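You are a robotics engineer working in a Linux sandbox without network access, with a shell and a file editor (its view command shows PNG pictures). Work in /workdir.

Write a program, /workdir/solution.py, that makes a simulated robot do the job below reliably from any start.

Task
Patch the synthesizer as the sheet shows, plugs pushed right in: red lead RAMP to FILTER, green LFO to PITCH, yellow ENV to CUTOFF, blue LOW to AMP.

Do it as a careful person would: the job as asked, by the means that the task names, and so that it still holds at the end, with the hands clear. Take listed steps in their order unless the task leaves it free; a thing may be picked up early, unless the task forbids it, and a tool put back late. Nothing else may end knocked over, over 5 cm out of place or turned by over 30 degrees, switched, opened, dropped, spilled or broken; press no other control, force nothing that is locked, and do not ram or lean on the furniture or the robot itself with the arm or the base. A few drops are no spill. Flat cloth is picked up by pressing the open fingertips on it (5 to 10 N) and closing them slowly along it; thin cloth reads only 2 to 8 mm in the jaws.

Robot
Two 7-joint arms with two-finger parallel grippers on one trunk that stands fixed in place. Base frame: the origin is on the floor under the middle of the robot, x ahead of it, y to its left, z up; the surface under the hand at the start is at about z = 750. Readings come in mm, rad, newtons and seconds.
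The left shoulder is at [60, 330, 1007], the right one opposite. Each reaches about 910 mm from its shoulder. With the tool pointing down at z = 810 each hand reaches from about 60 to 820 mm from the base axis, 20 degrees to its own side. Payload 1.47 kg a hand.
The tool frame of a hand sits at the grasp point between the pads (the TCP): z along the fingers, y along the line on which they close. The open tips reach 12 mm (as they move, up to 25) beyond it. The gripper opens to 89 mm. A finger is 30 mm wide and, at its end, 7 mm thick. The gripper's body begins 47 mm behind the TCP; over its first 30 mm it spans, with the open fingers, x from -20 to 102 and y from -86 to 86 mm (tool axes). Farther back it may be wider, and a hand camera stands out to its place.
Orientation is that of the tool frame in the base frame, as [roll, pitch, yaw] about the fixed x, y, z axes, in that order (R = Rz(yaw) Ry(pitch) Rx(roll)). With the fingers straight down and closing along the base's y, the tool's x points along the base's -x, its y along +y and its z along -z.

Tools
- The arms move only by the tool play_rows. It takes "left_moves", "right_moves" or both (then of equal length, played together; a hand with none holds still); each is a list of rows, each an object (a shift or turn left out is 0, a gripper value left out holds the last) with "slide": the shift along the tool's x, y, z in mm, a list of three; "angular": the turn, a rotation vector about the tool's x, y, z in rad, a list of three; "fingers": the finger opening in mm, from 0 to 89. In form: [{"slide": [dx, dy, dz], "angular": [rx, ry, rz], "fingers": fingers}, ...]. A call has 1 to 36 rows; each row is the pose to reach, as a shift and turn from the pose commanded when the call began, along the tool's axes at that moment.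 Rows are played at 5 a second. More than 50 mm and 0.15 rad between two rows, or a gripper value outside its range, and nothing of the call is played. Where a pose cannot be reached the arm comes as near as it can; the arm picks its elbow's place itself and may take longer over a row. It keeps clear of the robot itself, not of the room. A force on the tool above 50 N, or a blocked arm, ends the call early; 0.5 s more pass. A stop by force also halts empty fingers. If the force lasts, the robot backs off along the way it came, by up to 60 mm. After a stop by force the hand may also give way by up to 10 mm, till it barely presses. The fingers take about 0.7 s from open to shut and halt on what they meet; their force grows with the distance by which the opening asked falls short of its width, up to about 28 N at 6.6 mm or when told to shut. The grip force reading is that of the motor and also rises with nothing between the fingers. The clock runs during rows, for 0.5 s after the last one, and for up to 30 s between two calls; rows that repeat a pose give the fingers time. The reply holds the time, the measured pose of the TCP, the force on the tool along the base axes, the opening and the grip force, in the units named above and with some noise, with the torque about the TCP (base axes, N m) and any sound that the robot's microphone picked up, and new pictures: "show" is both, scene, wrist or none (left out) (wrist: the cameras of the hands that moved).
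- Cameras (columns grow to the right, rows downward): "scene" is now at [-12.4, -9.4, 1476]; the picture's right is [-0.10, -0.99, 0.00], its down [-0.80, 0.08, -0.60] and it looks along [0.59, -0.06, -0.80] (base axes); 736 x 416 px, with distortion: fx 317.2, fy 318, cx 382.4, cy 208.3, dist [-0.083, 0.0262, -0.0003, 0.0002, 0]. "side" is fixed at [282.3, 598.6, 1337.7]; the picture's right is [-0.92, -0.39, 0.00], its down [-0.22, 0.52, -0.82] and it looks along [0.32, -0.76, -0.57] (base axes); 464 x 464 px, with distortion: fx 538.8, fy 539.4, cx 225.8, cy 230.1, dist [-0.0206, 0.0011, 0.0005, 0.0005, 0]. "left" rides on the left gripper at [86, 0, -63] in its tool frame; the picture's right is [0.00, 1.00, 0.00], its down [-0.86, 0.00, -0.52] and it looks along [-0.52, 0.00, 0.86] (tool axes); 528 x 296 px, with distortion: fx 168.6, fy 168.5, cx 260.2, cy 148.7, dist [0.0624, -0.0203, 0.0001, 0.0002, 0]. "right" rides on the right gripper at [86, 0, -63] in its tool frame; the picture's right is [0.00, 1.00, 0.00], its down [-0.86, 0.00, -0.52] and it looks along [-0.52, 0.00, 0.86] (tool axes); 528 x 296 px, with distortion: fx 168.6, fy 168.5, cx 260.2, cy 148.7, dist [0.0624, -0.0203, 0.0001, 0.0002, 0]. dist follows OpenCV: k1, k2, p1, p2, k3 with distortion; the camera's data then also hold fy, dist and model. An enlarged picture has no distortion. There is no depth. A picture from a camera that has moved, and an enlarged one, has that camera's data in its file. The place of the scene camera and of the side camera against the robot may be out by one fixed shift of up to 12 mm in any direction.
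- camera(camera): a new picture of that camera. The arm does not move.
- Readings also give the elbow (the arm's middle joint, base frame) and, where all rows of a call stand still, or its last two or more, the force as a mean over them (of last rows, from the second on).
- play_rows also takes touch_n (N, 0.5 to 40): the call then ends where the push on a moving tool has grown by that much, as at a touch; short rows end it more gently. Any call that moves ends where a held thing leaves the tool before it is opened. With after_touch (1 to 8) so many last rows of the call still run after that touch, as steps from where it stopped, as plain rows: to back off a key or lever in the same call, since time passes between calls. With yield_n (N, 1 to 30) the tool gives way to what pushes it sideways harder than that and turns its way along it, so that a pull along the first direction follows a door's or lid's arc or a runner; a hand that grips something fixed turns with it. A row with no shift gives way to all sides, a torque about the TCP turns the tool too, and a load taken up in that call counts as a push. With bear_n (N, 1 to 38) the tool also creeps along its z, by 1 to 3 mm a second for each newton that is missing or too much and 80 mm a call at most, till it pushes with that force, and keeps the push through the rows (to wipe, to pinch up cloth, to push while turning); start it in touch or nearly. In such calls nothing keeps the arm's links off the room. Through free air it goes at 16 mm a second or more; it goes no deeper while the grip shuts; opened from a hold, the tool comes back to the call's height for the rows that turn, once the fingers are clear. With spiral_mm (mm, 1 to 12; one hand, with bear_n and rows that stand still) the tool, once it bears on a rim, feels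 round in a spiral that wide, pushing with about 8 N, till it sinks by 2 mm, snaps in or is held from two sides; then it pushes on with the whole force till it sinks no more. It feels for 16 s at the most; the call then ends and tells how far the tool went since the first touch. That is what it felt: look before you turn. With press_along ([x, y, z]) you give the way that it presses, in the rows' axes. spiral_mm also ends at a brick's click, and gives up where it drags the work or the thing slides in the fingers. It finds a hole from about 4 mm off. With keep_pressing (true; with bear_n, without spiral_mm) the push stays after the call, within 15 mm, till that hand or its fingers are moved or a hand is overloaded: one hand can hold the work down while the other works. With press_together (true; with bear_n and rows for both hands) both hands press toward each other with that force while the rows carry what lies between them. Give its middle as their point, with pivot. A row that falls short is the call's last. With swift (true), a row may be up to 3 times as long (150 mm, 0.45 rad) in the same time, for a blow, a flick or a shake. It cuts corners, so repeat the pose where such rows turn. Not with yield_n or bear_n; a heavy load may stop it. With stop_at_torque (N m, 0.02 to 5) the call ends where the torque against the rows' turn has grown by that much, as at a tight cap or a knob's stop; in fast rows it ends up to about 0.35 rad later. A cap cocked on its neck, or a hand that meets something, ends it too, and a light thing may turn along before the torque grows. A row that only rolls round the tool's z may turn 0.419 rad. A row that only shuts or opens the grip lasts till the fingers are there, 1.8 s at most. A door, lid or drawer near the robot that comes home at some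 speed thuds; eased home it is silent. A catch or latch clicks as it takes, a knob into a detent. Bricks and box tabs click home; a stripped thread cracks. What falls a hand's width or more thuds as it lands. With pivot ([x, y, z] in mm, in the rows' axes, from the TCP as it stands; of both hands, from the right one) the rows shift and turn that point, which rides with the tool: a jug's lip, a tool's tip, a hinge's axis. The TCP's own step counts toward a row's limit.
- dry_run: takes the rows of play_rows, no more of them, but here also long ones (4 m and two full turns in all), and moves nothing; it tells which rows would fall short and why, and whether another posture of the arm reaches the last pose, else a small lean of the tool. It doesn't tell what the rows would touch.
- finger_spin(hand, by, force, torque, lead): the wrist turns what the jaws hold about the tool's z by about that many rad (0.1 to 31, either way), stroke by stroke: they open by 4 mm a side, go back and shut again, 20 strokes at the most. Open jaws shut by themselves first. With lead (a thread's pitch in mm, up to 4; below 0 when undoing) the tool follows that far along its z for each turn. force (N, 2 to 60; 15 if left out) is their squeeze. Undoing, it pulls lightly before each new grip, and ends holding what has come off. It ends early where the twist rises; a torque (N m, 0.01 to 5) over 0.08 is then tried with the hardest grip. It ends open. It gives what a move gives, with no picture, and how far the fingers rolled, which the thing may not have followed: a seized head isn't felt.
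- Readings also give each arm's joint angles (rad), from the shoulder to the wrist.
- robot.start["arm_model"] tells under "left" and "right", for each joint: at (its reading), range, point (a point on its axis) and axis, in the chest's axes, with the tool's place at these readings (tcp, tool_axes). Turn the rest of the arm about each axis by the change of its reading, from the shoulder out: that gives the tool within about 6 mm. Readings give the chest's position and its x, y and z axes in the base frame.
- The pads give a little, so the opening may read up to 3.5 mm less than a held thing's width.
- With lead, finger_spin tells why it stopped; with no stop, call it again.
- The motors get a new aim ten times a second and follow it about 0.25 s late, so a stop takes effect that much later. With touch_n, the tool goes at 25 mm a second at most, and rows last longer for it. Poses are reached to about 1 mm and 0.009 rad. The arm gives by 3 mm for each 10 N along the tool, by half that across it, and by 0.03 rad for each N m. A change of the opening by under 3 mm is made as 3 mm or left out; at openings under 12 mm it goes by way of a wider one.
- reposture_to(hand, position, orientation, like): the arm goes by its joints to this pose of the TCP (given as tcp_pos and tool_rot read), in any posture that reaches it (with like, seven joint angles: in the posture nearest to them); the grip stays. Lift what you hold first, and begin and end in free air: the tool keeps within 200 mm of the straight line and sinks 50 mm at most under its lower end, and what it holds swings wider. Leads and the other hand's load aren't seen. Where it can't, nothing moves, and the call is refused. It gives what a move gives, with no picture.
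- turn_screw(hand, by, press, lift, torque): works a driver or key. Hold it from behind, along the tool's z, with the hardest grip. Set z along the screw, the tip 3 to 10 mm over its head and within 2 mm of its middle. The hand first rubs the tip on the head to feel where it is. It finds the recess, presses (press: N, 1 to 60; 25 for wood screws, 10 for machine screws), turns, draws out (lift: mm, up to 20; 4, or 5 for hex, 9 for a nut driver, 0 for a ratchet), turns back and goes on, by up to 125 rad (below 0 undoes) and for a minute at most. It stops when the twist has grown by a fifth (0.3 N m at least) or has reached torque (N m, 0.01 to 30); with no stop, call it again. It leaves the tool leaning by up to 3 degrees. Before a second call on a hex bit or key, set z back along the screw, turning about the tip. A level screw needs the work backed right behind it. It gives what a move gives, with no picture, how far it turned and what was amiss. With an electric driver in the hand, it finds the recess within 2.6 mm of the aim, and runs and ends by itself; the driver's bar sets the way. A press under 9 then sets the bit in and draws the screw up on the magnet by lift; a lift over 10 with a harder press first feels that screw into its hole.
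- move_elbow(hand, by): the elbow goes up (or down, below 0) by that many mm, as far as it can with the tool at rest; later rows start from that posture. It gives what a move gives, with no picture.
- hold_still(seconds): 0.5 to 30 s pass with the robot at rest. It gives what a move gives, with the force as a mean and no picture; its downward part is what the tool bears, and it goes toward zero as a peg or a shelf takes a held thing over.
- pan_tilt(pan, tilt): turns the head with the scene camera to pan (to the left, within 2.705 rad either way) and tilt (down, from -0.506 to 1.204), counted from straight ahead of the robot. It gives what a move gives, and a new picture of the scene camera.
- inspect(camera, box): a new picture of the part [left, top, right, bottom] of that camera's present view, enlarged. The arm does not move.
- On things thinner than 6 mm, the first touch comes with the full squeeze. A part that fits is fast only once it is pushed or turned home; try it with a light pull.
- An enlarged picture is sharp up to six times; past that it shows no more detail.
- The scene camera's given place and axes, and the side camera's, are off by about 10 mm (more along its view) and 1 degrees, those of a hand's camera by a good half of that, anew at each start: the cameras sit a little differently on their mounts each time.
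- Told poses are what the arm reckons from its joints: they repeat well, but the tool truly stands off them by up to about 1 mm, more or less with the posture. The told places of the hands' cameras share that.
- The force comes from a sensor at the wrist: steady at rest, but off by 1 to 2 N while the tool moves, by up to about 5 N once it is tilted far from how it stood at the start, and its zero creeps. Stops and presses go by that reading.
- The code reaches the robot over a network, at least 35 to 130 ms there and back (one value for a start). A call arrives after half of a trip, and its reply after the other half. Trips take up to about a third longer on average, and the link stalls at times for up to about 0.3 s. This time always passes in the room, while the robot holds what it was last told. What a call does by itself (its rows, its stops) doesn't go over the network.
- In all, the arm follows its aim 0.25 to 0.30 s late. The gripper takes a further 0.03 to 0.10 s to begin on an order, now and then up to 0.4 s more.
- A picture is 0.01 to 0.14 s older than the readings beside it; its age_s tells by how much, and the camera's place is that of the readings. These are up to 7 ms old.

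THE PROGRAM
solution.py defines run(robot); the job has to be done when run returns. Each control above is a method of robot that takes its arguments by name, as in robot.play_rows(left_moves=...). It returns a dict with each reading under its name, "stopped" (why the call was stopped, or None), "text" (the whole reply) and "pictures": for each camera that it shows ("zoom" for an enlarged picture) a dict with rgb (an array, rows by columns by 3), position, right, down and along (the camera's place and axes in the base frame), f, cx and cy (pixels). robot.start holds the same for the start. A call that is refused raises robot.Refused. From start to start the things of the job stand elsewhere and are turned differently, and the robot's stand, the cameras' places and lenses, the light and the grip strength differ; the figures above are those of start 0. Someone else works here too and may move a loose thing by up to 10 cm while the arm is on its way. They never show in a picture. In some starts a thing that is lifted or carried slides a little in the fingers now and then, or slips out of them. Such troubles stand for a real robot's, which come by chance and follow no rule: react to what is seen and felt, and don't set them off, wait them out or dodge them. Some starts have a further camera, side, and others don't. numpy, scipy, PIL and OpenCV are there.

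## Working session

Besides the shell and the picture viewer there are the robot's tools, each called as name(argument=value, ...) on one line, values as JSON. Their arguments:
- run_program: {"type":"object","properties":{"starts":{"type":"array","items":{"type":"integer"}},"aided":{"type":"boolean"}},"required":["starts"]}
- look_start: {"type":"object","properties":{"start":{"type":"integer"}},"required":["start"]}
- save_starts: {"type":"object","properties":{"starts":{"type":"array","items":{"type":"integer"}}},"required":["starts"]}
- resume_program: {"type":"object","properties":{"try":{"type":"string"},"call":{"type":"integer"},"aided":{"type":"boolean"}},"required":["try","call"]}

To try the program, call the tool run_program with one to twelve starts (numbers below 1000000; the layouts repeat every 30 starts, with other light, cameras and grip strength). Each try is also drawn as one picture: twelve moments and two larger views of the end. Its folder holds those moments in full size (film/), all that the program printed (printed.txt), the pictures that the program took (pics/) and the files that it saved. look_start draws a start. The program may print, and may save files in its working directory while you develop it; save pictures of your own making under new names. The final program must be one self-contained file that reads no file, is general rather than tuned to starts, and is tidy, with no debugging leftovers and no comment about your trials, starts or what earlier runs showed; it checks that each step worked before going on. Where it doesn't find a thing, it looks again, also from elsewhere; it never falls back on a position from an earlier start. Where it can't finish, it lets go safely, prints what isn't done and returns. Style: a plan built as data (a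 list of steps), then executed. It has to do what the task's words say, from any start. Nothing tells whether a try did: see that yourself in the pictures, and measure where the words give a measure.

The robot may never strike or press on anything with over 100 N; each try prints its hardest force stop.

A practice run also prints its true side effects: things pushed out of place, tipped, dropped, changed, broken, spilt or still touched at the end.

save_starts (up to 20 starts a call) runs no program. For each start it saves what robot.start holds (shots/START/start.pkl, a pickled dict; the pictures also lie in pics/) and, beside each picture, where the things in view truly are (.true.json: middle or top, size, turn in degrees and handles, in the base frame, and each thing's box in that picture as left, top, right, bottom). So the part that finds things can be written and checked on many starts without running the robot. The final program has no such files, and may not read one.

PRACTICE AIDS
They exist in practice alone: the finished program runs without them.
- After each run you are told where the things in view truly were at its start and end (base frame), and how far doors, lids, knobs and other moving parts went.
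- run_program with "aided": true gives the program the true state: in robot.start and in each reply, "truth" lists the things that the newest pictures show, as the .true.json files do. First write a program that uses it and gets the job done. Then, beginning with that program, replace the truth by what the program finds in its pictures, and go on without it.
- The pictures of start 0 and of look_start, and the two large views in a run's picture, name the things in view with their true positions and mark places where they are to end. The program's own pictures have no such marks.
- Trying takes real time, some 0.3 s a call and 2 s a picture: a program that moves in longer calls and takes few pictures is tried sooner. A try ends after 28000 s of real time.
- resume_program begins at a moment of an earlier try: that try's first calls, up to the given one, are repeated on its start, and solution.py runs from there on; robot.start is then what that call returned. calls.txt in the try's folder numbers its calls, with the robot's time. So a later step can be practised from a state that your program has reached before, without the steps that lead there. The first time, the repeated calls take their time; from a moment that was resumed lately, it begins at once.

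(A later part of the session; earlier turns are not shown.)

```bash
cd /workdir; sed -n 1,520p solution.py
```

```text
"""Patch the synthesizer: each plug is taken across its barrel, turned upright and pushed into its jack.

Lengths are in mm, angles in rad, forces in N. The panel frame has its origin in the LFO jack,
x away from the player, y to the player's left and z up.
"""
from collections import Counter, namedtuple
from functools import lru_cache
from itertools import cycle, product

import cv2
import numpy as np
from scipy.ndimage import map_coordinates
from scipy.optimize import least_squares
from scipy.spatial import cKDTree
from scipy.spatial.transform import Rotation as Rot

PATCH = [("red", "RAMP", "FILTER"), ("green", "LFO", "PITCH"), ("yellow", "ENV", "CUTOFF"), ("blue", "LOW", "AMP")]

# The synthesizer and its leads.
ROWS = [("RAMP", "PULSE", "LFO", "ENV", "LOW"), ("PITCH", "FILTER", "GATE", "CUTOFF", "AMP")]
JACKS = {name: np.array([-47.0 * i, 90.0 - 45.0 * j, 0.0]) for i, row in enumerate(ROWS) for j, name in enumerate(row)}
TABLE_Z, CASE_HEIGHT = 750.0, 56.0
CASE_FRONT, CASE_BACK, CASE_SIDE, CHEEK_Y = -84.0, 86.0, 129.0, 124.0
PIN, BARREL, BOOT, RADIUS, CORD = 30.0, 29.5, 13.5, 7.0, 380.0

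SIDES = {"left": 1, "right": -1}
GENTLE = 4.0  # the force that counts as a touch
UP = np.array([0.0, 0.0, 1.0])
DEG = np.pi / 180

Box = namedtuple("Box", "centre axes half")
Plug = namedtuple("Plug", "shoulder tail")  # where the pin meets the barrel, and the unit vector toward the cord


class Trouble(Exception):
    """A step did not go as planned; it may be tried again after a fresh look."""


class Refusal(Trouble):
    """The robot did not take a call, and nothing moved."""


# ---------------------------------------------------------------- geometry

def unit(v):
    return v / np.maximum(np.linalg.norm(v, axis=-1, keepdims=True), 1e-9)


def dist(a, b):
    return np.linalg.norm(np.asarray(a) - b, axis=-1)


def wrap(angle):
    return (angle + np.pi) % (2 * np.pi) - np.pi


def heading(azimuth, slope=0.0):
    return np.array([np.cos(azimuth) * np.cos(slope), np.sin(azimuth) * np.cos(slope), np.sin(slope)])


def azimuth_of(v):
    return np.arctan2(v[1], v[0])


def turn(vector):
    return Rot.from_rotvec(vector).as_matrix()


def turn_between(a, b):
    """The rotation vector that takes the axes a to the axes b."""
    return Rot.from_matrix(b @ a.T).as_rotvec()


def tool_axes(azimuth, tilt):
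    """Fingers swung from straight down toward the azimuth by tilt, with the camera ahead of or above them."""
    x, z = heading(azimuth, tilt), heading(azimuth, tilt - np.pi / 2)
    return np.stack([x, np.cross(z, x), z], 1)


def box_between(low, high, origin=np.zeros(3), axes=np.eye(3)):
    low, high = np.array(low, float), np.array(high, float)
    return Box(origin + axes @ (low + high) / 2, axes, (high - low) / 2)


def rod(a, b, radius):
    along = unit(b - a)
    across = unit(np.cross(along, UP if abs(along[2]) < 0.9 else [0.0, 1.0, 0.0]))
    return Box((a + b) / 2, np.stack([along, across, np.cross(along, across)], 1),
               np.array([dist(a, b) / 2, radius, radius]))


def gaps(points, boxes):
    """For each point a lower bound of its distance to the boxes; below zero inside of one."""
    points = np.asarray(points, np.float32)
    flat = points.reshape(-1, 3).T
    gap = np.full(flat.shape[1], 1e3, np.float32)
    for centre, axes, half in boxes:
        local = np.abs(axes.T.astype(np.float32) @ flat - (centre @ axes).astype(np.float32)[:, None])
        gap = np.minimum(gap, (local - half.astype(np.float32)[:, None]).max(0))
    return gap.reshape(points.shape[:-1])


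def skin(near, far, step):
    """Points on the solid between two rectangles, each given as (x0, x1, y0, y1, z)."""
    near, far = np.array(near, float), np.array(far, float)
    size = np.maximum(near[[1, 3]] - near[[0, 2]], far[[1, 3]] - far[[0, 2]])
    counts = np.ceil(np.append(size, np.abs(far - near).max()) / step).astype(int) + 1
    grid = np.array(list(product(*(np.linspace(0, 1, n) for n in counts))))
    u, v, w = grid[((grid == 0) | (grid == 1)).any(1)].T
    x0, x1, y0, y1, z = near[:, None] + (far - near)[:, None] * w
    return np.stack([x0 + (x1 - x0) * u, y0 + (y1 - y0) * v, z], 1)


PAD_HALF, PAD_END = 16.0, 24.5
PALM = np.vstack([skin((-22, 22, -51, 51, -47), (-38, 38, -51, 51, -160), 17),
                  skin((-57, -33, -17, 17, -80), (-57, -33, -17, 17, -121), 14),
                  skin((85, 95, -14, 14, -64), (70, 108, -14, 14, -86), 14),
                  skin((70, 108, -14, 14, -86), (30, 75, -14, 14, -122), 14)])


@lru_cache(maxsize=None)
def hull(opening):
    """Points on the hand, in the tool frame, for openings of up to 40."""
    y = opening / 2
    finger = np.vstack([skin((-PAD_HALF, PAD_HALF, y, y + 7, PAD_END), (-PAD_HALF, PAD_HALF, y, y + 12, 17), 8),
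                        skin((-PAD_HALF, PAD_HALF, y, y + 12, 17), (-PAD_HALF, PAD_HALF, y, y + 14, -22), 13),
                        skin((-12, 12, y, y + 14, -22), (-12, 12, y + 30, y + 52, -42), 12),
                        skin((-12, 12, y + 30, y + 52, -42), (-12, 12, y + 30, y + 52, -54), 12)])
    return np.vstack([finger, finger * [1, -1, 1], PALM])


def placed(points, pos, rot):
    """Points of the tool frame in the base frame, for one pose or many."""
    return np.asarray(pos)[..., None, :] + points @ np.swapaxes(rot, -1, -2)


def plug_in_hand(lean, depth, start):
    """A plug between the pads, in the tool frame.

    Its tail is turned by lean from the camera's side toward the wrist. The pads begin at start
    behind its shoulder and reach past its axis by depth.
    """
    tail = np.array([np.cos(lean), 0.0, -np.sin(lean)])
    past = np.sign(np.cos(lean)) * np.array([np.sin(lean), 0.0, np.cos(lean)])
    corners = np.array([[-PAD_HALF, 0.0, PAD_END], [PAD_HALF, 0.0, PAD_END]])
    return Plug(((corners @ tail).min() - start) * tail + ((corners @ past).max() - depth) * past, tail)


def middle(plug):
    return plug.shoulder + plug.tail * BARREL / 2


def spine(plug, lengths):
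    """Points on a plug's axis, at these distances behind its shoulder."""
    return plug.shoulder + np.outer(lengths, plug.tail)


def end_for_end(plug):
    return Plug(plug.shoulder + plug.tail * BARREL, -plug.tail)


def underside(plug):
    """The height of a lying plug's lowest point."""
    return (spine(plug, (-PIN, 0, BARREL))[:, 2] - (3.0, RADIUS, RADIUS)).min()


def pose_for(held, plug, across):
    """The tool pose that puts a plug held as `held` onto `plug`, with the tool's y toward `across`."""
    def frame(tail, y):
        y = unit(y - tail * (y @ tail))
        return np.stack([tail, y, np.cross(tail, y)], 1)
    rot = frame(plug.tail, across) @ frame(held.tail, np.array([0.0, 1.0, 0.0])).T
    return plug.shoulder - rot @ held.shoulder, rot


# ---------------------------------------------------------------- arms

class Arm:
    """Kinematics of one arm, for many postures at once."""

    SEEDS = np.array([[-1.3, -0.4, -1.0, 0.9, -2.9, 0.4, -2.9], [1.3, 1.0, 1.0, 2.5, 2.9, 1.8, 2.9]])
    STRAIGHT_ELBOW, LINK_RADIUS = 2.72, np.repeat([65.0, 62.0, 46.0], 5)

    def __init__(self, start, side):
        model = start["arm_model"][side]
        axes, origin = np.array(start["chest axes"]).T, np.array(start["chest position"])
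        self.at = np.array(model["at"])
        self.low, self.high = np.array(model["range"]).T
        self.high[3] = min(self.high[3], self.STRAIGHT_ELBOW + 0.1)
        self.point = np.array(model["point"]) @ axes.T + origin
        self.axis = unit(np.array(model["axis"]) @ axes.T)
        self.tcp = axes @ model["tcp"] + origin
        self.tool = Rot.from_matrix(axes @ np.array(model["tool_axes"]).T).as_matrix()
        self.random = np.random.default_rng(0)

    def forward(self, q):
        """The tool's position and axes, and each joint's point and axis."""
        q = np.atleast_2d(q) - self.at
        rot, shift = np.tile(np.eye(3), (len(q), 1, 1)), np.zeros((len(q), 3))
        points, axes = np.empty((len(q), 7, 3)), np.empty((len(q), 7, 3))
        for i, (point, axis) in enumerate(zip(self.point, self.axis)):
            points[:, i], axes[:, i] = rot @ point + shift, rot @ axis
            k, a = np.cross(np.eye(3), axis), q[:, i, None, None]
            rot = rot @ (np.eye(3) + np.sin(a) * k + (1 - np.cos(a)) * (k @ k))
            shift = points[:, i] - rot @ point
        return rot @ self.tcp + shift, rot @ self.tool, points, axes

    def links(self, points):
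        """Centres of the balls, of LINK_RADIUS, that cover the arm."""
        chain, t = points[:, [1, 3, 4, 6], None], np.linspace(0, 1, 5)[:, None]
        return (chain[:, :-1] * (1 - t) + chain[:, 1:] * t).reshape(len(points), -1, 3)

    def solve(self, pos, rot, seeds, rounds):
        """Damped least squares from each seed, shunning the joint limits; also tells which ones arrived."""
        q, low, high = np.array(seeds, float), self.low + 0.12, self.high - 0.12
        for k in range(rounds + 1):
            p, r, points, axes = self.forward(q)
            error = np.hstack([(pos - p) / 300, Rot.from_matrix(rot @ r.transpose(0, 2, 1)).as_rotvec()])
            if k == rounds:
                return q, np.abs(error).max(1) < 3e-3
            jac = np.concatenate([np.cross(axes, p[:, None] - points) / 300, axes], 2)
            push = 0.3 * (np.maximum(low + 0.35 - q, 0) - np.maximum(q - high + 0.35, 0)) * (k < rounds - 4)
            rest = error - np.einsum("nij,ni->nj", jac, push)
            gram = jac.transpose(0, 2, 1) @ jac + 1e-4 * np.eye(6)
            step = push + (jac @ np.linalg.solve(gram, rest[..., None]))[..., 0]
            q = np.clip(q + step / np.maximum(1, np.abs(step).max(1, keepdims=True) / 0.4), low, high)

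    def strain(self, q):
        """A cost for joints near their limits, a swung-out elbow and a wrist bent the wrong way."""
        room = np.minimum(q - self.low, self.high - q)
        return (4 * np.maximum(0.4 - room, 0).sum(-1) + 0.5 * np.abs(q[..., 2]) ** 2
                + 4 * np.maximum(0.35 - q[..., 5], 0))

    def postures(self, chains, now, tries):
        """Postures along chains of poses, from `now` and random seeds: the chain's index and its postures."""
        pos = np.array([[p for p, _ in chain] for chain in chains])
        rot = np.array([[r for _, r in chain] for chain in chains])
        index = np.repeat(np.arange(len(chains)), tries + 1)
        q = self.random.uniform(*self.SEEDS, (len(index), 7))
        q[::tries + 1] = now
        q, ok = self.solve(pos[index, -1], rot[index, -1], q, 28)
        index, path = index[ok], q[ok, None]
        for k in range(pos.shape[1] - 2, -1, -1):
            if not len(index):
                return index, np.empty((0, pos.shape[1], 7))
            q, ok = self.solve(pos[index, k], rot[index, k], path[:, 0], 12)
            ok &= np.abs(q - path[:, 0]).max(1) < 0.5 + dist(pos[index, k], pos[index, k + 1]) / 250
            index, path = index[ok], np.concatenate([q[:, None], path], 1)[ok]
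        return index, path


class Hand:
    """One hand of the robot: its readings and its moves. `held` is the plug in it, in the tool frame."""

    COARSE = hull(40)[::3]

    def __init__(self, link, side):
        self.link, self.side, self.sign = link, side, SIDES[side]
        self.arm = Arm(link.robot.start, side)
        self.camera = Camera(link, side, link.robot.start["pictures"][side], self)
        self.held, self.width = None, 0.0

    def read(self, name):
        return np.array(self.link.now[f"{self.side}_{name}"], float)

    @property
    def pose(self):
        return self.read("tcp_pos"), Rot.from_euler("xyz", self.read("tool_rot")).as_matrix()

    @property
    def joints(self):
        return self.read("joint angles")

    @property
    def plug(self):
        pos, rot = self.pose
        return Plug(pos + rot @ self.held.shoulder, rot @ self.held.tail)

    def take(self, plug):
        """Note that this plug is held; the pads keep it in the plane between them."""
        pos, rot = self.pose
        tail = unit(plug.tail @ rot * [1, 0, 1])
        self.held = Plug((middle(plug) - pos) @ rot * [1, 0, 1] - tail * BARREL / 2, tail)
        self.width = self.read("opening")

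    def boxes(self):
        """The room that this arm takes up."""
        pos, rot, points, _ = self.arm.forward(self.joints)
        chain = points[0, [1, 3, 4, 6]]
        return [rod(a, b, 55.0) for a, b in zip(chain, chain[1:])] + [
            box_between((-45, -65, -160), (105, 65, 25), pos[0], rot[0])]

    def command(self, name, **arguments):
        """Make a call that moves this hand; tell whether it was stopped."""
        reply = self.link.call(name, **arguments)
        if self.held is not None and self.read("opening") < 0.5 * self.width:
            self.held = None
            raise Trouble(f"the lead slipped out of the {self.side} hand")
        return bool(reply["stopped"])

    def play(self, rows, **options):
        return self.command("play_rows", **{f"{self.side}_moves": rows}, **options)

    def slide(self, goal, axes=None, step=30.0, touch=None):
        """Go straight to a pose, or only till a touch of that many N; tell whether something stopped the hand."""
        pos, rot = self.pose
        shift, swing = (goal - pos) @ rot, np.zeros(3) if axes is None else turn_between(rot, axes) @ rot
        count = int(max(min(np.linalg.norm(shift) / step, 34), np.linalg.norm(swing) / 0.1)) + 1
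        rows = [{"slide": (shift * k / count).tolist(), "angular": (swing * k / count).tolist()}
                for k in range(1, count + 1)]
        return self.play(rows + rows[-1:], **({"touch_n": touch} if touch else {}))

    def shift(self, by, **options):
        return self.slide(self.pose[0] + by, **options)

    def feel_to(self, goal, axes=None, touch=GENTLE):
        """Go straight to a pose through what should be free air."""
        if self.slide(goal, axes, step=12.0, touch=touch):
            raise Trouble(f"the {self.side} hand met something on its way")
        if dist(self.pose[0], goal) > 6:
            raise Trouble(f"the {self.side} hand fell short of its goal")

    def press(self, force, spiral):
        """Press straight down, feeling round for a hole; tell whether one was found."""
        return self.play([{}] * 4, bear_n=force, spiral_mm=spiral, press_along=(-UP @ self.pose[1]).tolist())

    def grip(self, opening):
        if opening:
            self.held = None
        self.play([{"fingers": opening}] * 4)
        return float(self.read("opening"))

    def swing(self, q):
        """Go by the joints to a posture."""
        pos, rot, _, _ = self.arm.forward(q)
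        stopped = self.command("reposture_to", hand=self.side, position=pos[0].tolist(), like=q.tolist(),
                               orientation=Rot.from_matrix(rot[0]).as_euler("xyz").tolist())
        if stopped or dist(self.pose[0], pos[0]) > 15:
            raise Trouble(f"the {self.side} arm was stopped on its way")

    def room(self, q, boxes, points=None):
        """How far arm and hand stay from the boxes, for postures in an array of any shape."""
        pos, rot, joints, _ = self.arm.forward(q.reshape(-1, 7))
        gap = (gaps(self.arm.links(joints), boxes) - self.arm.LINK_RADIUS).min(1)
        if points is not None:
            gap = np.minimum(gap, gaps(placed(points, pos, rot), boxes).min(1))
        return gap.reshape(q.shape[:-1])

    def line_cost(self, a, b, boxes, extra):
        """The cost of straight joint moves from postures a to postures b; 100 and more where they hit something.

        extra(positions, axes) adds a cost for poses of the tool on the way.
        """
        a, b = np.broadcast_arrays(np.atleast_2d(a), np.atleast_2d(b))
        t = np.linspace(0, 1, 12)[1:, None]
        q = a[:, None] * (1 - t) + b[:, None] * t
        points = self.COARSE if self.held is None else np.vstack([self.COARSE, spine(self.held, (-PIN, 0))])
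        gap, least = self.room(q, boxes, points).min(1), min(self.room(self.joints, boxes, points) - 1, 5)
        cost = 0.5 * np.linalg.norm(b - a, axis=1) + np.maximum(35 - gap, 0) / 10 + 100 * (gap < least)
        pos, rot, _, _ = self.arm.forward(q.reshape(-1, 7))
        return cost + extra(pos, rot).reshape(q.shape[:2]).max(1)

    def route(self, goals, costs, boxes, extra):
        """The best of the goal postures, and the way there: straight, or by one posture in between."""
        now = self.joints
        near = np.argsort(costs + 0.5 * np.linalg.norm(goals - now, axis=1))[:60]
        total = costs[near] + self.line_cost(now, goals[near], boxes, extra)
        best, way = near[total.argmin()], []
        if total.min() > costs[near[0]] + 0.5 * np.linalg.norm(goals[near[0]] - now) + 1:
            random = self.arm.random
            pick = random.choice(np.append(near[:8], best), 240)
            via = now + (goals[pick] - now) * random.uniform(0.2, 0.8, (240, 1)) + random.normal(0, 0.3, (240, 7))
            via = np.clip(via, self.arm.low + 0.15, self.arm.high - 0.15)
            around = (costs[pick] + self.line_cost(now, via, boxes, extra)
                      + self.line_cost(via, goals[pick], boxes, extra) + 0.3)
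            if around.min() < total.min():
                best, way, total = pick[around.argmin()], [via[around.argmin()]], around
        if total.min() >= 100:
            raise Trouble(f"the {self.side} arm has no free way to its goal")
        return best, way + [goals[best]]

    def reach(self, chains, boxes, tries=10):
        """Postures that follow chains of poses with the arm in the clear: chain index, postures and cost."""
        index, path = self.arm.postures(chains, self.joints, tries) if len(chains) else ([], [])
        if not len(index):
            return np.empty(0, int), np.empty((0, 1, 7)), np.empty(0)
        gap = self.room(path, boxes).min(1)
        cost = self.arm.strain(path).max(1) + np.maximum(30 - gap, 0) / 15
        clear = (gap > 0) & (self.room(path[:, 0], boxes, self.COARSE) > 10)
        return index[clear], path[clear], cost[clear]

    def efforts(self, chains, boxes):
        """The cost of each chain of poses in its best posture; infinite where there is none."""
        index, _, cost = self.reach(chains, boxes)
        best = np.full(len(chains), np.inf)
        np.minimum.at(best, index, cost)
        return best

    def travel(self, chains, costs, boxes, extra, elbow_out=-np.inf):
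        """Go to the first pose of the best chain of poses, and give that chain's index.

        If it can, the elbow then stands elbow_out or more from the robot's middle.
        """
        index, path, cost = self.reach(chains, boxes, max(16, 40 // max(len(chains), 1)))
        if not len(index):
            raise Trouble(f"the {self.side} hand cannot reach its goal")
        elbows = self.arm.forward(path[:, 0])[2][:, 3]
        cost = cost + np.asarray(costs, float)[index] + np.maximum(elbow_out - self.sign * elbows[:, 1], 0) / 40
        for parts in (1, 2, *[3] * 6):
            best, way = self.route(path[:, 0], cost, boxes, extra)
            try:
                for q in way:
                    for part in np.linspace(self.joints, q, parts + 1)[1:]:
                        self.swing(part)
            except Refusal:
                cost[np.abs(path[:, 0] - way[-1]).max(1) < 0.3] += parts - 1
            else:
                self.play([{}])
                return index[best]
        raise Trouble(f"the {self.side} arm was refused every way to its goal")


class Link:
    """The robot and its latest readings."""

    def __init__(self, robot):
        self.robot, self.now, self.last = robot, dict(robot.start), {}

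    def call(self, name, **arguments):
        try:
            reply = getattr(self.robot, name)(**arguments)
        except self.robot.Refused as refusal:
            raise Refusal(f"{name} was refused: {refusal}") from None
        self.last = reply
        self.now.update(reply)
        return reply

    def heard(self, sound):
        """Whether the microphone picked up this sound during the last call."""
        return sound in str(self.last.get("heard"))


# ---------------------------------------------------------------- cameras

def camera_frame(picture):
    axes = np.array([picture["right"], picture["down"], picture["along"]], float).T
    return np.array(picture["position"], float), Rot.from_matrix(axes).as_matrix()


class View:
    """An enlarged picture, free of distortion, with the camera that took it."""

    def __init__(self, camera, picture):
        self.camera, self.rgb = camera, np.asarray(picture["rgb"])
        self.told = camera_frame(picture)
        self.f, self.middle = picture["f"], np.array([picture["cx"], picture["cy"]], float)
        self.size = np.array(self.rgb.shape[1::-1])

    def frame(self, fix=None):
        """The camera's place and axes, with the error of its mounting taken out."""
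        fix = self.camera.fix if fix is None else fix
        pos, axes = self.told
        return pos + axes @ fix[:3], axes @ turn(fix[3:])

    def project(self, points, fix=None):
        pos, axes = self.frame(fix)
        local = (points - pos) @ axes
        return self.middle + self.f * local[..., :2] / np.maximum(local[..., 2:], 1.0)

    def scale(self, points):
        """Pixels for each mm at these points."""
        pos, axes = self.frame()
        return self.f / np.maximum((points - pos) @ axes[:, 2], 1.0)

    def on_level(self, pixels, z):
        """Where the rays through these pixels meet the height z."""
        pos, axes = self.frame()
        flat = (np.asarray(pixels, float) - self.middle) / self.f
        rays = np.concatenate([flat, np.ones_like(flat[..., :1])], -1) @ axes.T
        return pos + rays * ((z - pos[2]) / np.minimum(rays[..., 2:], -1e-3))

    def shows(self, pixels, margin=0):
        return ((pixels >= margin) & (pixels <= self.size - 1 - margin)).all(-1)

    def sample(self, image, points):
        """The image's values at a grid of points; zero outside of it."""
        return cv2.remap(image, self.project(points).astype(np.float32), None, cv2.INTER_LINEAR)


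class Camera:
    """The scene camera or a hand's camera; `fix` is the error of its mounting, as a shift and a turn."""

    def __init__(self, link, name, picture, hand=None):
        self.link, self.name, self.hand, self.lens = link, name, hand, picture
        self.fix = np.zeros(6)
        self.doubt = np.array([10.0, 10.0, 30.0, DEG, DEG, DEG]) * (0.6 if hand else 1.0)
        pos, axes = camera_frame(picture)
        tcp, rot = hand.pose if hand else (np.zeros(3), np.eye(3))
        self.mount = rot.T @ (pos - tcp), rot.T @ axes

    def look(self, points=None):
        """A picture enlarged onto these points, or of all that the camera sees."""
        size = np.array(self.lens["rgb"].shape[1::-1], float)
        low, high = np.zeros(2), size
        if points is not None:
            tcp, rot = self.hand.pose if self.hand else (np.zeros(3), np.eye(3))
            local = (points - tcp - rot @ self.mount[0]) @ rot @ self.mount[1]
            flat = np.clip(local[:, :2] / np.maximum(local[:, 2:], 1.0), -1.6, 1.6)
            k1, k2 = self.lens.get("dist", (0, 0))[:2]
            r2 = (flat ** 2).sum(1, keepdims=True)
            pixels = flat * (1 + k1 * r2 + k2 * r2 ** 2) * self.lens["f"] + [self.lens["cx"], self.lens["cy"]]
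            span = size * np.clip((np.ptp(pixels, axis=0) / size).max(), 1 / 6, 1)
            low = np.clip((pixels.min(0) + pixels.max(0) - span) / 2, 0, size - span)
            high = low + span
        box = [int(round(v)) for v in (*low, *high)]
        return View(self, self.link.call("inspect", camera=self.name, box=box)["pictures"]["zoom"])

    def aim(self, target, distance, rot):
        """The tool pose with these axes from which a hand's camera looks straight at the target."""
        return target - rot @ (self.mount[0] + distance * self.mount[1][:, 2]), rot
```

```bash
cd /workdir; sed -n 520,1130p solution.py | cut -c1-130 | head -c 29500
```

```text
        return target - rot @ (self.mount[0] + distance * self.mount[1][:, 2]), rot

    def above(self, target, height):
        """Tool poses from which a hand's camera looks straight down at the target."""
        axes = [tool_axes(azimuth * DEG, tilt * DEG) for azimuth, tilt in product(range(-90, 91, 45), (15, 8))]
        return [(target + height * UP - rot @ self.mount[0], rot) for rot in axes]


def around(point, x, y=None, z=0.0):
    return point + np.array(list(product((-x, x), (-(y or x), y or x), (-z, z))))


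# ---------------------------------------------------------------- finding the synthesizer

def panel_grid(x0, x1, y0, y1, step):
    x, y = np.meshgrid(np.arange(x0, x1 + step / 2, step), np.arange(y0, y1 + step / 2, step), indexing="ij")
    return np.stack([x, y, np.zeros_like(x)], -1)


def blurred(image, sigma):
    return cv2.GaussianBlur(image, (0, 0), max(float(sigma), 0.3))


def peak(scores):
    """The highest score and its place, to a fraction of a cell; None for the place if it lies on the border."""
    i, j = np.unravel_index(scores.argmax(), scores.shape)
    if not (0 < i < scores.shape[0] - 1 and 0 < j < scores.shape[1] - 1):
        return scores[i, j], None
    lines = scores[i - 1:i + 2, j], scores[i, j - 1:j + 2]
    return scores[i, j], np.array([i, j]) + [(a - c) / min(2 * (a - 2 * b + c), -1e-9) for a, b, c in lines]


def correlation(image, clear, pattern):
    """The normalized correlation of a pattern with an image's clear pixels, at each shift; 0 where too few are."""
    def sums(a, b):
        return cv2.matchTemplate(a * clear, b, cv2.TM_CCORR)

    ones, image = np.ones_like(pattern), image - image.mean()
    count = np.maximum(sums(1, ones), 1)
    image_sum, pattern_sum = sums(image, ones), sums(1, pattern)
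    spread = (sums(image ** 2, ones) - image_sum ** 2 / count) * (sums(1, pattern ** 2) - pattern_sum ** 2 / count)
    score = (sums(image, pattern) - image_sum * pattern_sum / count) / np.sqrt(np.maximum(spread, 1e-6))
    return score * (count > 0.5 * pattern.size)


class Panel:
    """Where the synthesizer stands: pose is (x, y, yaw) and z the height of its panel.

    Until the cameras are calibrated the panel may look too large or small; a pose then has a scale as well.
    """

    STEP, FACE, TOLERANCE = 0.5, (-80.0, 26.0, -118.0, 118.0), 5.0
    GRID = panel_grid(*FACE, STEP)

    def __init__(self):
        self.pose, self.z, self.calibrated = None, TABLE_Z + CASE_HEIGHT, False
        x, y = self.GRID[..., 0], self.GRID[..., 1]
        face = np.zeros(x.shape, np.float32)
        for jack in JACKS.values():
            ring = np.hypot(x - jack[0], y - jack[1])
            face[(ring > 3.8) & (ring < 9.2)] = 0.6
            face[(abs(x + 20) < 6.5) & (abs(y - jack[1]) < 21)] = 0.8
            face[(abs(x + 67) < 4) & (abs(y - jack[1]) < 17)] = 0.4
        self.face = blurred(face, 1.5)
        self.marks = [self.mark(jack, 11.5, 11.5) for jack in JACKS.values()]
        self.ring = self.mark(JACKS["LFO"], 10, 10)[1]

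    def mark(self, point, *half):
        """A point of the panel, and the pattern around it."""
        (i, j), (di, dj) = ((point[:2] - self.FACE[::2]) / self.STEP).astype(int), (int(h / self.STEP) for h in half)
        return point, self.face[i - di:i + di + 1, j - dj:j + dj + 1]

    @property
    def yaw(self):
        return self.pose[2]

    @property
    def table(self):
        return self.z - CASE_HEIGHT

    def to_base(self, points, pose=None):
        x, y, yaw, scale = (*(self.pose if pose is None else pose), 1.0)[:4]
        return scale * np.asarray(points, float) @ turn(UP * yaw).T + [x, y, self.z]

    def to_panel(self, points):
        return (points - self.to_base(np.zeros(3))) @ turn(UP * self.yaw)

    def box(self, low, high):
        return box_between(low, high, self.to_base(np.zeros(3)), turn(UP * self.yaw))

    def outline(self, margin, pose=None):
        return self.to_base(around(np.array([-25.0, 0.0, 0.0]), 65 + margin, 130 + margin), pose)

    def shades(self, view, place, blur):
        """The view's brightness, smoothed over blur mm; strong colours count as dark."""
        return blurred(np.sqrt(view.rgb.min(2).astype(np.float32) + 4), blur * view.scale(place))

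    def search(self, view, guess, reach, swing):
        """The pose, within reach and swing of the guess, at which the view looks most like the panel, or None."""
        step, (x0, x1, y0, y1) = 2.0, self.FACE
        image = self.shades(view, self.to_base(np.zeros(3), guess), 1.2)
        pattern = blurred(self.face, 2.4)[::4, ::4]
        pattern = pattern - blurred(pattern, 5)
        grid, best = panel_grid(x0 - reach, x1 + reach, y0 - reach, y1 + reach, step), (0.0, None)
        yaws = guess[2] + np.linspace(-swing, swing, 2 * int(swing / (2.5 * DEG)) + 1)
        for rest in product(yaws) if self.calibrated else product(yaws, (0.86, 0.93, 1.0, 1.07, 1.15)):
            pose = (*guess[:2], *rest)
            flat = view.sample(image, self.to_base(grid, pose))
            flat = flat - blurred(flat, 5)
            flat = flat / (np.sqrt(blurred(flat ** 2, 8)) + 0.3)
            score, cell = peak(cv2.matchTemplate(flat, pattern, cv2.TM_CCORR) / np.abs(pattern).sum())
            if cell is not None and score > best[0]:
                best = score, np.array([*self.to_base([*(cell * step - reach), 0], pose)[:2], *rest])
        return best[1]

    def match(self, view, pose, marks, slack, least=0.68):
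        """Those of the marks that the view shows, between the leads, near their places; and their pixels."""
        place, points, pixels = self.to_base(np.zeros(3), pose), [], []
        leads = np.any([colour_mask(view, colour, view.scale(place)) for colour in COLOURS], 0)
        image, leads = self.shades(view, place, 0.4), blurred(leads.astype(np.float32), 0.7 * view.scale(place))
        for mark, pattern in marks:
            x, y = (np.array(pattern.shape) - 1) / 2 * self.STEP
            if not view.shows(view.project(self.to_base(around(mark, x - 3, y - 3), pose))).all():
                continue
            grid = self.to_base(panel_grid(-x - slack, x + slack, -y - slack, y + slack, self.STEP) + mark, pose)
            clear = (view.sample(leads, grid) < 0.1).astype(np.float32)
            score, cell = peak(correlation(view.sample(image, grid), clear, pattern))
            if cell is not None and score > least:
                points.append(mark)
                pixels.append(view.project(self.to_base(mark + [*(cell * self.STEP - slack), 0], pose)))
        return np.array(points), np.array(pixels)

    def sight(self, view, guess, reach):
        """The panel in one view: its pose, the marks seen and their pixels; None if it is not there."""
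        pose = self.search(view, guess, reach, 10 * DEG)
        for slack in (7.0, 3.0):
            if pose is None:
                return None
            points, pixels = self.match(view, pose, self.marks, slack)
            if len(points) < 4:
                return None
            seen = view.on_level(pixels, self.z)
            pose = least_squares(lambda p: (self.to_base(points, p) - seen)[:, :2].ravel(), pose,
                                 loss="cauchy", x_scale="jac").x
        good = dist(self.to_base(points, pose), seen) < 4
        if good.sum() < 4 or np.ptp(points[good, 1]) < 40:
            return None
        return pose[:3], points[good], pixels[good]

    def see_jack(self, view, jack):
        """Where a near view shows a jack; None if there is none about where it should be."""
        _, pixels = self.match(view, self.pose, [(JACKS[jack], self.ring)], 6.0, 0.62)
        return view.on_level(pixels[0], self.z) if len(pixels) else None

    def calibrate(self, sightings):
        """Fit the cameras' mountings and the panel's place to several views; give the misfit left."""
        cameras = list(dict.fromkeys(view.camera for view, _, _ in sightings))
        doubt = np.concatenate([camera.doubt for camera in cameras])

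        def misfit(x):
            fixes = dict(zip(cameras, (x[4:] * doubt).reshape(-1, 6)))
            errors = []
            for view, points, pixels in sightings:
                places = self.to_base(points, x[:3]) + UP * x[3]
                errors.append((view.project(places, fixes[view.camera]) - pixels) / view.scale(places)[:, None])
            return np.concatenate(errors).ravel()

        start = np.concatenate([self.pose[:3], [0.0], np.concatenate([camera.fix for camera in cameras]) / doubt])
        x = least_squares(lambda x: np.concatenate([misfit(x) / 0.6, x[3:4] / 1.5, x[4:]]), start,
                          loss="soft_l1", f_scale=2.0, x_scale="jac").x
        error = float(np.percentile(np.abs(misfit(x)), 95))
        if error <= self.TOLERANCE:
            self.pose, self.z, self.calibrated = x[:3], self.z + x[3], True
            for camera, fix in zip(cameras, (x[4:] * doubt).reshape(-1, 6)):
                camera.fix = fix
        return error

    def learn(self, sightings):
        """Take the panel's real look, lettering included, from the calibrated views."""
        faces = []
        for view, _, _ in sightings:
            grid = self.to_base(self.GRID)
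            face = view.sample(self.shades(view, grid[0, 0], 0.4), grid)
            shown = view.shows(view.project(grid))
            faces.append(np.where(shown, (face - face[shown].mean()) / face[shown].std(), np.nan))
        self.face = np.nan_to_num(np.nanmedian(faces, 0)).astype(np.float32)
        self.marks = [self.mark(jack, 11.5, 11.5) for jack in JACKS.values()]
        self.marks += [self.mark(jack - (20, 0, 0), 9, 18) for jack in JACKS.values()]


# ---------------------------------------------------------------- finding plugs

# Hue and its tolerance, in degrees, and the saturation that marks the core of each lead's colour.
COLOURS = {"red": (-4, 15, 0.36), "green": (135, 45, 0.24), "yellow": (55, 19, 0.48), "blue": (220, 25, 0.3)}


def colour_mask(view, colour, scale):
    """Pixels of a colour: its saturated cores, grown over gloss and shade to where the chroma falls off."""
    hue, tolerance, core = COLOURS[colour]
    image = blurred(view.rgb.astype(np.float32), 0.7)
    grey = np.median(image[::4, ::4].reshape(-1, 3), 0) + 5
    h, s, v = cv2.split(cv2.cvtColor(image * np.clip(grey.mean() / grey, 0.85, 1.2), cv2.COLOR_RGB2HSV))
    chroma = s * v * (np.abs((h - hue + 180) % 360 - 180) < tolerance)

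    def widest(values, mm):
        size = 2 * max(int(round(mm * scale)), 2) + 1
        return cv2.dilate(values, cv2.getStructuringElement(cv2.MORPH_ELLIPSE, (size, size)))

    near_core = widest((chroma > core * (v + 12)).astype(np.uint8), 6.0)
    return near_core & (chroma > 0.4 * widest(chroma, 2.5)) & (chroma > 0.3 * core * v + 6)


class Silhouette:
    """What a view shows of one colour, as the signed distance to its edge in pixels; below zero inside."""

    def __init__(self, view, colour, near):
        self.view, mask = view, colour_mask(view, colour, view.scale(near))
        _, labels, stats, _ = cv2.connectedComponentsWithStats(1 - mask, connectivity=4)
        mask[(stats[:, cv2.CC_STAT_AREA] < 70 * view.scale(near) ** 2)[labels]] = 1
        inside, outside = (cv2.distanceTransform(m, cv2.DIST_L2, cv2.DIST_MASK_PRECISE) for m in (mask, 1 - mask))
        self.edge = blurred(np.minimum(outside - inside + mask - 0.5, 500), 0.8)

    def depth(self, points):
        """How far, in mm, the points appear outside of the colour."""
        pixels = self.view.project(points)
        edge = map_coordinates(self.edge, [pixels[..., 1], pixels[..., 0]], order=1, mode="nearest")
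        return np.where(self.view.shows(pixels), edge / self.view.scale(points), 10.0)

    def cores(self):
        """The pixels that lie deepest inside of the colour, the deepest first, and their depths in pixels."""
        rows, columns = np.nonzero((self.edge <= cv2.erode(self.edge, np.ones((5, 5)))) & (self.edge < -1.5))
        order = np.argsort(self.edge[rows, columns])[:400]
        return np.stack([columns, rows], 1)[order], -self.edge[rows, columns][order]

    def spread(self, z):
        """Points of the colour, as if it all lay on the height z."""
        pixels = np.argwhere(self.edge < 0.3)[:, ::-1]
        return self.view.on_level(np.random.default_rng(0).permutation(pixels)[:4000], z)

    def bearings(self, plug):
        """Unit vectors across the plug: sideways as seen from the camera, and toward the cord in the picture."""
        ray = unit(plug.shoulder + plug.tail * BARREL / 2 - self.view.frame()[0])
        side = unit(np.cross(plug.tail, ray))
        return side, np.cross(side, plug.tail) * -np.sign(plug.tail @ ray + 1e-9)

    def misfit(self, plug):
        """How far the plug's outline lies from the colour's edge, point by point."""
        side, back = self.bearings(plug)
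        along, radius, angle = OUTLINE.T[:, :, None]
        return self.depth(plug.shoulder + along * plug.tail + radius * (np.cos(angle) * side + np.sin(angle) * back))

    def likeness(self, plug):
        """From 0 to 1: is the colour where the plug's barrel and boot would be, and not beside them?"""
        side, _ = self.bearings(plug)
        along, across, weight = PROBES.T
        inside = np.clip(0.5 - self.depth(plug.shoulder + along[:, None] * plug.tail + across[:, None] * side), 0, 1)
        return float(inside @ weight)


def plug_outline():
    """Points of a plug's outline, as distance from the shoulder, radius and angle round the axis."""
    flanks = [(a, RADIUS, 0) for a in np.linspace(3, BARREL - 3, 6)]
    boot = [(BARREL + 4, 4.0, 0), (BARREL + 8, 3.3, 0)]
    rims = [(0, RADIUS, -a * DEG) for a in (25, 40, 50, 58)] + [(BARREL, RADIUS, a * DEG) for a in (15, 30)]
    half = np.array(flanks + boot + rims)
    return np.vstack([half, half * [1, 1, -1] + [0, 0, np.pi]])


def plug_probes():
    """Points in and beside a plug, as distance from the shoulder, distance aside and weight."""
    groups = [(0.8, product(np.linspace(2, BARREL - 2, 6), (-4.5, 0, 4.5))),
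              (0.2, product(BARREL + np.array([3, 6, 9, 13]), (0,))),
              (-0.5, product(np.linspace(2, BARREL - 2, 6), (-10, 10))),
              (-0.3, product((-8, -12, -16), (-2, 0, 2))),
              (-0.3, product(BARREL + np.array([8, 12]), (-7, 7)))]
    groups = [(weight, list(points)) for weight, points in groups]
    return np.array([(*point, weight / len(points)) for weight, points in groups for point in points])


OUTLINE, PROBES = plug_outline(), plug_probes()
LIKE_A_PLUG = 0.55


def fit_plug(silhouettes, guess, doubts):
    """The plug that fits the silhouettes best, and the misfit of most of its outline.

    doubts(plug) gives the departures from what is expected, each in units of its uncertainty.
    """
    side = unit(np.cross(guess.tail, UP if abs(guess.tail[2]) < 0.9 else [1.0, 0.0, 0.0]))
    other = np.cross(guess.tail, side)

    def plug_at(x):
        tail = unit(guess.tail + (x[3] * side + x[4] * other) / 25)
        return Plug(guess.shoulder + x[:3] + (guess.tail - tail) * BARREL / 2, tail)

    def errors(x, soft):
        plug = plug_at(x)
        misfit = np.concatenate([s.misfit(plug) for s in silhouettes])
        return np.concatenate([np.sign(misfit) * soft * np.sqrt(np.log1p((misfit / soft) ** 2)) / 0.8, doubts(plug)])

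    x = np.zeros(5)
    for soft in (4.0, 0.8):
        x = least_squares(lambda v: errors(v - 100, soft), x + 100, diff_step=5e-4, max_nfev=25, xtol=1e-5).x - 100
    plug = plug_at(x)
    return plug, max(float(np.percentile(np.abs(s.misfit(plug)), 70)) for s in silhouettes)


def lying_on(z, height, slope):
    return lambda plug: [(underside(plug) - z) / height, plug.tail[2] / slope]


def spot_plugs(silhouette, level):
    """What may be plugs in one view, as (likeness, plug) with the likeliest first.

    They lie on the height level(pixel), which is None where none can.
    """
    view, tried, found = silhouette.view, [], []
    for pixel, depth in zip(*silhouette.cores()):
        z = level(pixel)
        if z is None:
            continue
        place = view.on_level(pixel, z + RADIUS)
        if not 3.8 < depth / view.scale(place) < 16 or any(dist(place, p) < 13 for p in tried):
            continue
        tried.append(place)
        tails = [heading(a * DEG) for a in range(0, 360, 15)]
        guess = max((Plug(place - tail * a, tail) for tail in tails for a in (7, 12, 16, 20, 25)),
                    key=silhouette.likeness)
        plug, _ = fit_plug([silhouette], guess, lying_on(z, 2.0, 0.03))
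        found.append((silhouette.likeness(plug), plug))
    plugs = []
    for likeness, plug in sorted(found, key=lambda item: -item[0]):
        if all(dist(middle(plug), middle(other)) > 13 for _, other in plugs):
            plugs.append((likeness, plug))
    return plugs


def strands(points):
    """The places where points of one colour form a single straight cord, each with the cord's direction."""
    for point in points[:300]:
        near = points[dist(points, point) < 14]
        spread, axes = np.linalg.eigh(np.cov(near.T, bias=True))
        if spread[1] < 2.2 ** 2 and spread[2] > 6.0 ** 2:
            yield near.mean(0), axes[:, 2]


# ---------------------------------------------------------------- the table as a whole

SHEET_HALF, SHEET_LENGTH, SHEET_LEAN = 212.0, 300.0, 27 * DEG
# The squares of the sheet's legend: how far left of its middle and how far up its face they are.
LEGEND = {"red": (177.0, 60.0), "green": (-21.0, 60.0), "yellow": (177.0, 27.0), "blue": (-21.0, 27.0)}
LOOP = 230.0  # how high above the panel a lead's loop may stand
WALL_AWAY, EDGE_AWAY = 540.0, 335.0  # the table reaches at least so far right of the synthesizer and before it


def find_sheet(silhouettes, table):
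    """The middle of the sheet's foot and its axes (into it, left, up its face); None if its legend is not seen."""
    view, squares = silhouettes["red"].view, {colour: np.array([0.0, *at]) for colour, at in LEGEND.items()}
    height = table + squares["red"][2] * np.cos(SHEET_LEAN)
    reds, greens = (view.on_level(silhouettes[colour].cores()[0][:25], height) for colour in ("red", "green"))
    best, sheet = 8.0, None
    for red, green in product(reds, greens):
        yaw = azimuth_of(red - green) - np.pi / 2
        if abs(dist(red, green) - dist(squares["red"], squares["green"])) < 18 and abs(yaw) < 45 * DEG:
            axes = turn(UP * yaw) @ turn([0.0, SHEET_LEAN, 0.0])
            foot = (red + green - axes @ (squares["red"] + squares["green"])) / 2
            score = sum(min(-silhouettes[c].depth((foot + axes @ at)[None])[0], 8.0) for c, at in squares.items())
            if score > best:
                best, sheet = score, (foot, axes)
    return sheet


def covers(view, corners):
    """A test of whether a pixel shows the solid with these corners."""
    outline = cv2.convexHull(view.project(corners).astype(np.float32))
    return lambda pixel: cv2.pointPolygonTest(outline, (float(pixel[0]), float(pixel[1])), False) >= 0


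def plug_boxes(plug):
    return [rod(*spine(plug, (0, BARREL)), RADIUS), rod(*spine(plug, (-PIN, BARREL + BOOT)), 4.0)]


class Bench:
    """What stands and lies on the table.

    entered maps the jacks that a plug was brought to, and seated those that it still stands in, to its colour;
    home holds those that it is right in. Loose plugs and cords are kept by colour.
    wall is the least y, and edge the least x, that the table is known to reach.
    """

    def __init__(self, wall):
        self.panel, self.sheet, self.wall, self.edge = Panel(), None, wall, 0.0
        self.entered, self.seated, self.home, self.loose, self.cords = {}, {}, set(), {}, {}

    def vacate(self, jack):
        self.entered.pop(jack, None)
        self.seated.pop(jack, None)
        self.home.discard(jack)

    def socket(self, jack):
        """A plug as it stands when it is right in."""
        return Plug(self.panel.to_base(JACKS[jack]), UP)

    def boot(self, jack):
        """Where the cord leaves a plug in this jack."""
        return self.socket(jack).shoulder + (BARREL + BOOT) * UP

    def furniture(self):
        """The table, the wall and the robot's mast."""
        return [box_between((-400, -2000, 0), (2000, 2000, self.panel.table)),
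                box_between((-2000, -2000, 0), (2000, self.wall, 2500)), box_between((-150, -70, 0), (40, 70, 1600))]

    def case(self):
        cheeks = [self.panel.box((CASE_FRONT, y - 5, -CASE_HEIGHT), (CASE_BACK, y + 5, 2)) for y in (-CHEEK_Y, CHEEK_Y)]
        return cheeks + [self.panel.box((CASE_FRONT, -CASE_SIDE, -CASE_HEIGHT), (CASE_BACK, CASE_SIDE, 0))]

    def things(self, without=None):
        """The knobs, the sheet and the plugs, but for one."""
        boxes = [self.panel.box((45, -96, 0), (69, 96, 19))]
        if self.sheet is not None:
            boxes.append(box_between((0, -SHEET_HALF, 0), (200, SHEET_HALF, SHEET_LENGTH), *self.sheet))
        for plug in [self.socket(jack) for jack in self.seated] + sum(self.loose.values(), []):
            if without is None or dist(middle(plug), middle(without)) > 5:
                boxes += plug_boxes(plug)
        return boxes

    def obstacles(self):
        if self.panel.pose is None:
            return self.furniture() + [box_between((300, -2000, 0), (2000, 2000, TABLE_Z + 120))]
        return self.furniture() + self.case() + self.things()

    def loops(self):
        """The room in which the cords of the seated plugs may stand up."""
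        jacks = np.array([JACKS[jack] for jack in self.seated])
        return [self.panel.box(jacks.min(0) - (60, 60, 0), jacks.max(0) + (60, 60, LOOP))] if self.seated else []

    def floor(self, point):
        """The height of the panel or the table below a point."""
        on_case = (np.abs(self.panel.to_panel(point)[:2]) < (CASE_BACK, CASE_SIDE)).all()
        return self.panel.z if on_case else self.panel.table

    def crowding(self, points, colour, room):
        """From 0 to 1: how near the other leads come to these points, seen from above."""
        others = [cord for other, cord in self.cords.items() if other != colour]
        return max(1 - min(cord.query(points[:, :2])[0].min() for cord in others) / room, 0.0)

    def spot(self, silhouette):
        """What may be loose plugs in a silhouette, as (likeness, plug) with the likeliest first."""
        panel, view = self.panel, silhouette.view
        taken = [covers(view, around(middle(self.socket(jack)) + 6 * UP, 9, 9, 22)) for jack in self.seated]
        if self.sheet is not None:
            face = np.array([(0, y, z) for y in (-SHEET_HALF, SHEET_HALF) for z in (12, SHEET_LENGTH)])
            taken.append(covers(view, placed(face, *self.sheet)))
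        on_panel = covers(view, panel.to_base(around(UP * RADIUS, CASE_BACK, CASE_SIDE)))

        def level(pixel):
            return None if any(test(pixel) for test in taken) else panel.z if on_panel(pixel) else panel.table

        return [(likeness, plug) for likeness, plug in spot_plugs(silhouette, level) if abs(plug.shoulder[1]) < 720]

    def propped(self, silhouette, plug):
        """A plug on the table that has no room to lie flat stands on its pin, held up by its cord."""
        if underside(plug) > self.panel.table + 20 or gaps(spine(plug, [BARREL + BOOT]), self.case())[0] > 5:
            return plug
        return max(plug, fit_plug([silhouette], plug, lying_on(self.panel.table, 2.0, 0.3))[0], key=silhouette.likeness)

    def find_leads(self, view):
        """Note the sheet, the loose plugs and the cords that a view of the whole table shows."""
        table = self.panel.table
        silhouettes = {colour: Silhouette(view, colour, self.panel.to_base(np.zeros(3))) for colour in COLOURS}
        self.sheet = find_sheet(silhouettes, table) or self.sheet
        for colour, silhouette in silhouettes.items():
            ends = 2 - list(self.seated.values()).count(colour)
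            spotted = self.spot(silhouette)[:ends] if ends else []
            self.loose[colour] = [self.propped(silhouette, plug) if ends == 1 else plug
                                  for likeness, plug in spotted if likeness > LIKE_A_PLUG]
            heights = (3,) if ends == 2 else (3, 30, 60)
            self.cords[colour] = cKDTree(np.vstack([silhouette.spread(table + z)[:, :2] for z in heights]))

    def check_seated(self, view):
        """See in a view of the panel which plugs stand in their jacks, and which of them have come up."""
        silhouettes = {colour: Silhouette(view, colour, self.panel.to_base(np.zeros(3))) for colour in COLOURS}

        def stands(jack, lift):
            plug, colour = self.socket(jack), self.entered[jack]
            side, _ = silhouettes[colour].bearings(plug)
            points = spine(plug, lift + np.linspace(1, BARREL - 2, 10))[:, None] + np.outer((-4, -2, 0, 2, 4), side)
            shown = silhouettes[colour].depth(points) < 0
            hidden = np.any([silhouettes[other].depth(points) < 1 for other in COLOURS if other != colour], 0)
            return (~shown & ~hidden).sum() <= 0.45 * shown.sum() + 2

        self.seated = {jack: colour for jack, colour in self.entered.items()
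                       if any(stands(jack, lift) for lift in (0, 10, 20))}
        self.home = {jack for jack in self.home if stands(jack, 0)}


# ---------------------------------------------------------------- ways to hold a plug

Move = namedtuple("Move", "colour jack partner tied")  # partner: the lead's other jack; tied: its plug is in
Grip = namedtuple("Grip", "lean start roll opening depth")
Grasp = namedtuple("Grasp", "cost hand plug grip direct")  # direct: the plug can be pushed in from this grip

PAD_START = 5.0  # from the plug's shoulder to the pads
# Leans in degrees, with their costs. A plug held by one end of its barrel can only be put elsewhere.
LEANS = {9: 0.0, 15: 0.2, 3: 0.5, 21: 0.8, -12: 1.0, -25: 2.0, 180: 1.0, 195: 1.5}
HOLDS = [(lean, PAD_START, cost) for lean, cost in LEANS.items()] + list(product((0, 180), (-20.0, 17.0), (3.0,)))
RELEASE = 24.0   # the opening that lets go of a seated plug
HANG = 1210.0    # the height of the hand at which a lead hangs free
DETOUR = 7.0     # the cost of putting a plug down to take it anew
HOVER = 95.0     # the height over its seat from which a plug is aimed
FIRM = 28.0      # the force that pushes a plug home
GIVE = 28.0      # the arm gives by less than this under that force
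TETHER = 285.0   # how far a held plug's boot may go from that of the seated one
RUN_IN = {110.0: 0.0, 65.0: 2.0, 0.0: 6.0}  # lengths of the level way to the place over a jack, with their costs


def held_with(grip):
    return plug_in_hand(grip.lean, grip.depth, grip.start)


def grip_pose(grip, plug):
    level = np.cross(plug.tail, UP) * np.sign(np.cos(grip.lean))
    return pose_for(held_with(grip), plug, turn(plug.tail * grip.roll) @ level)


def grip_chain(grip, plug):
    """Two poses from which the hand's camera sees a plug from either side, and the pose that grips it."""
    pos, rot = grip_pose(grip, plug)
    return [(pos + rot @ [0, aside, -125], rot) for aside in (35, -35)] + [(pos, rot)]


def grips_for(plug, boxes, floor):
    """For each hold the grip that stands clearest of the things around a plug, with its cost."""
    for lean, start, cost in HOLDS:
        ways = []
        for roll, opening, depth in product((0, 10, -10), (28, 20), (6.0, 3.5)):
            grip = Grip(lean * DEG, start, roll * DEG, opening, depth)
            pos, rot = grip_pose(grip, plug)
            points = placed(hull(opening), pos + np.outer((0, 20, 50), UP), rot)
            gap = gaps(points, boxes).min()
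            if gap > 0.5 and points[..., 2].min() > floor:
                ways.append((abs(roll) / 10 + (28 - opening) / 10 + (6 - depth) / 2 + max(7 - gap, 0) / 2, grip))
        if ways:
            yield min(ways)[0] + cost, min(ways)[1]


def forward(rot):
    """The level direction in which the fingers point."""
    return unit(rot[:, 2] * [1, 1, 0])


def way_out(rot):
    """The shift that takes the open fingers off a seated plug."""
    return 12 * UP - 32 * forward(rot)


def loop_side(move):
    """The azimuth on the panel toward which a lead's loop should fall: to the back, or else to the left."""
    side = np.cross(UP, JACKS[move.jack] - JACKS[move.partner])
    return azimuth_of(side * np.sign(side @ [1, 0.3, 0]))


def measure_plug(silhouettes, guesses, bench):
    """The loose plug that several views show near the first of the guesses that has one."""
    def fitted(guess):
        fit, _ = fit_plug(silhouettes, guess, lying_on(underside(guess), 10.0, 0.4))
        for level in (bench.panel.table, bench.panel.z):
            if level - 8 < underside(fit) < level + 4:
                fit, _ = fit_plug(silhouettes, fit, lying_on(level, 0.2, 0.2))
        return fit

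    for first in map(fitted, guesses):
        plug = max(first, fitted(end_for_end(first)), key=lambda fit: sum(s.likeness(fit) for s in silhouettes))
        seated = any(dist(middle(plug), middle(bench.socket(jack))) < 2 * RADIUS for jack in bench.seated)
        if not seated and sum(silhouette.likeness(plug) > LIKE_A_PLUG for silhouette in silhouettes) >= 2:
            return plug
    raise Trouble("the hand's camera does not show the plug where it was seen")


def measure_held(silhouette, plug, across):
    """The plug that t
```

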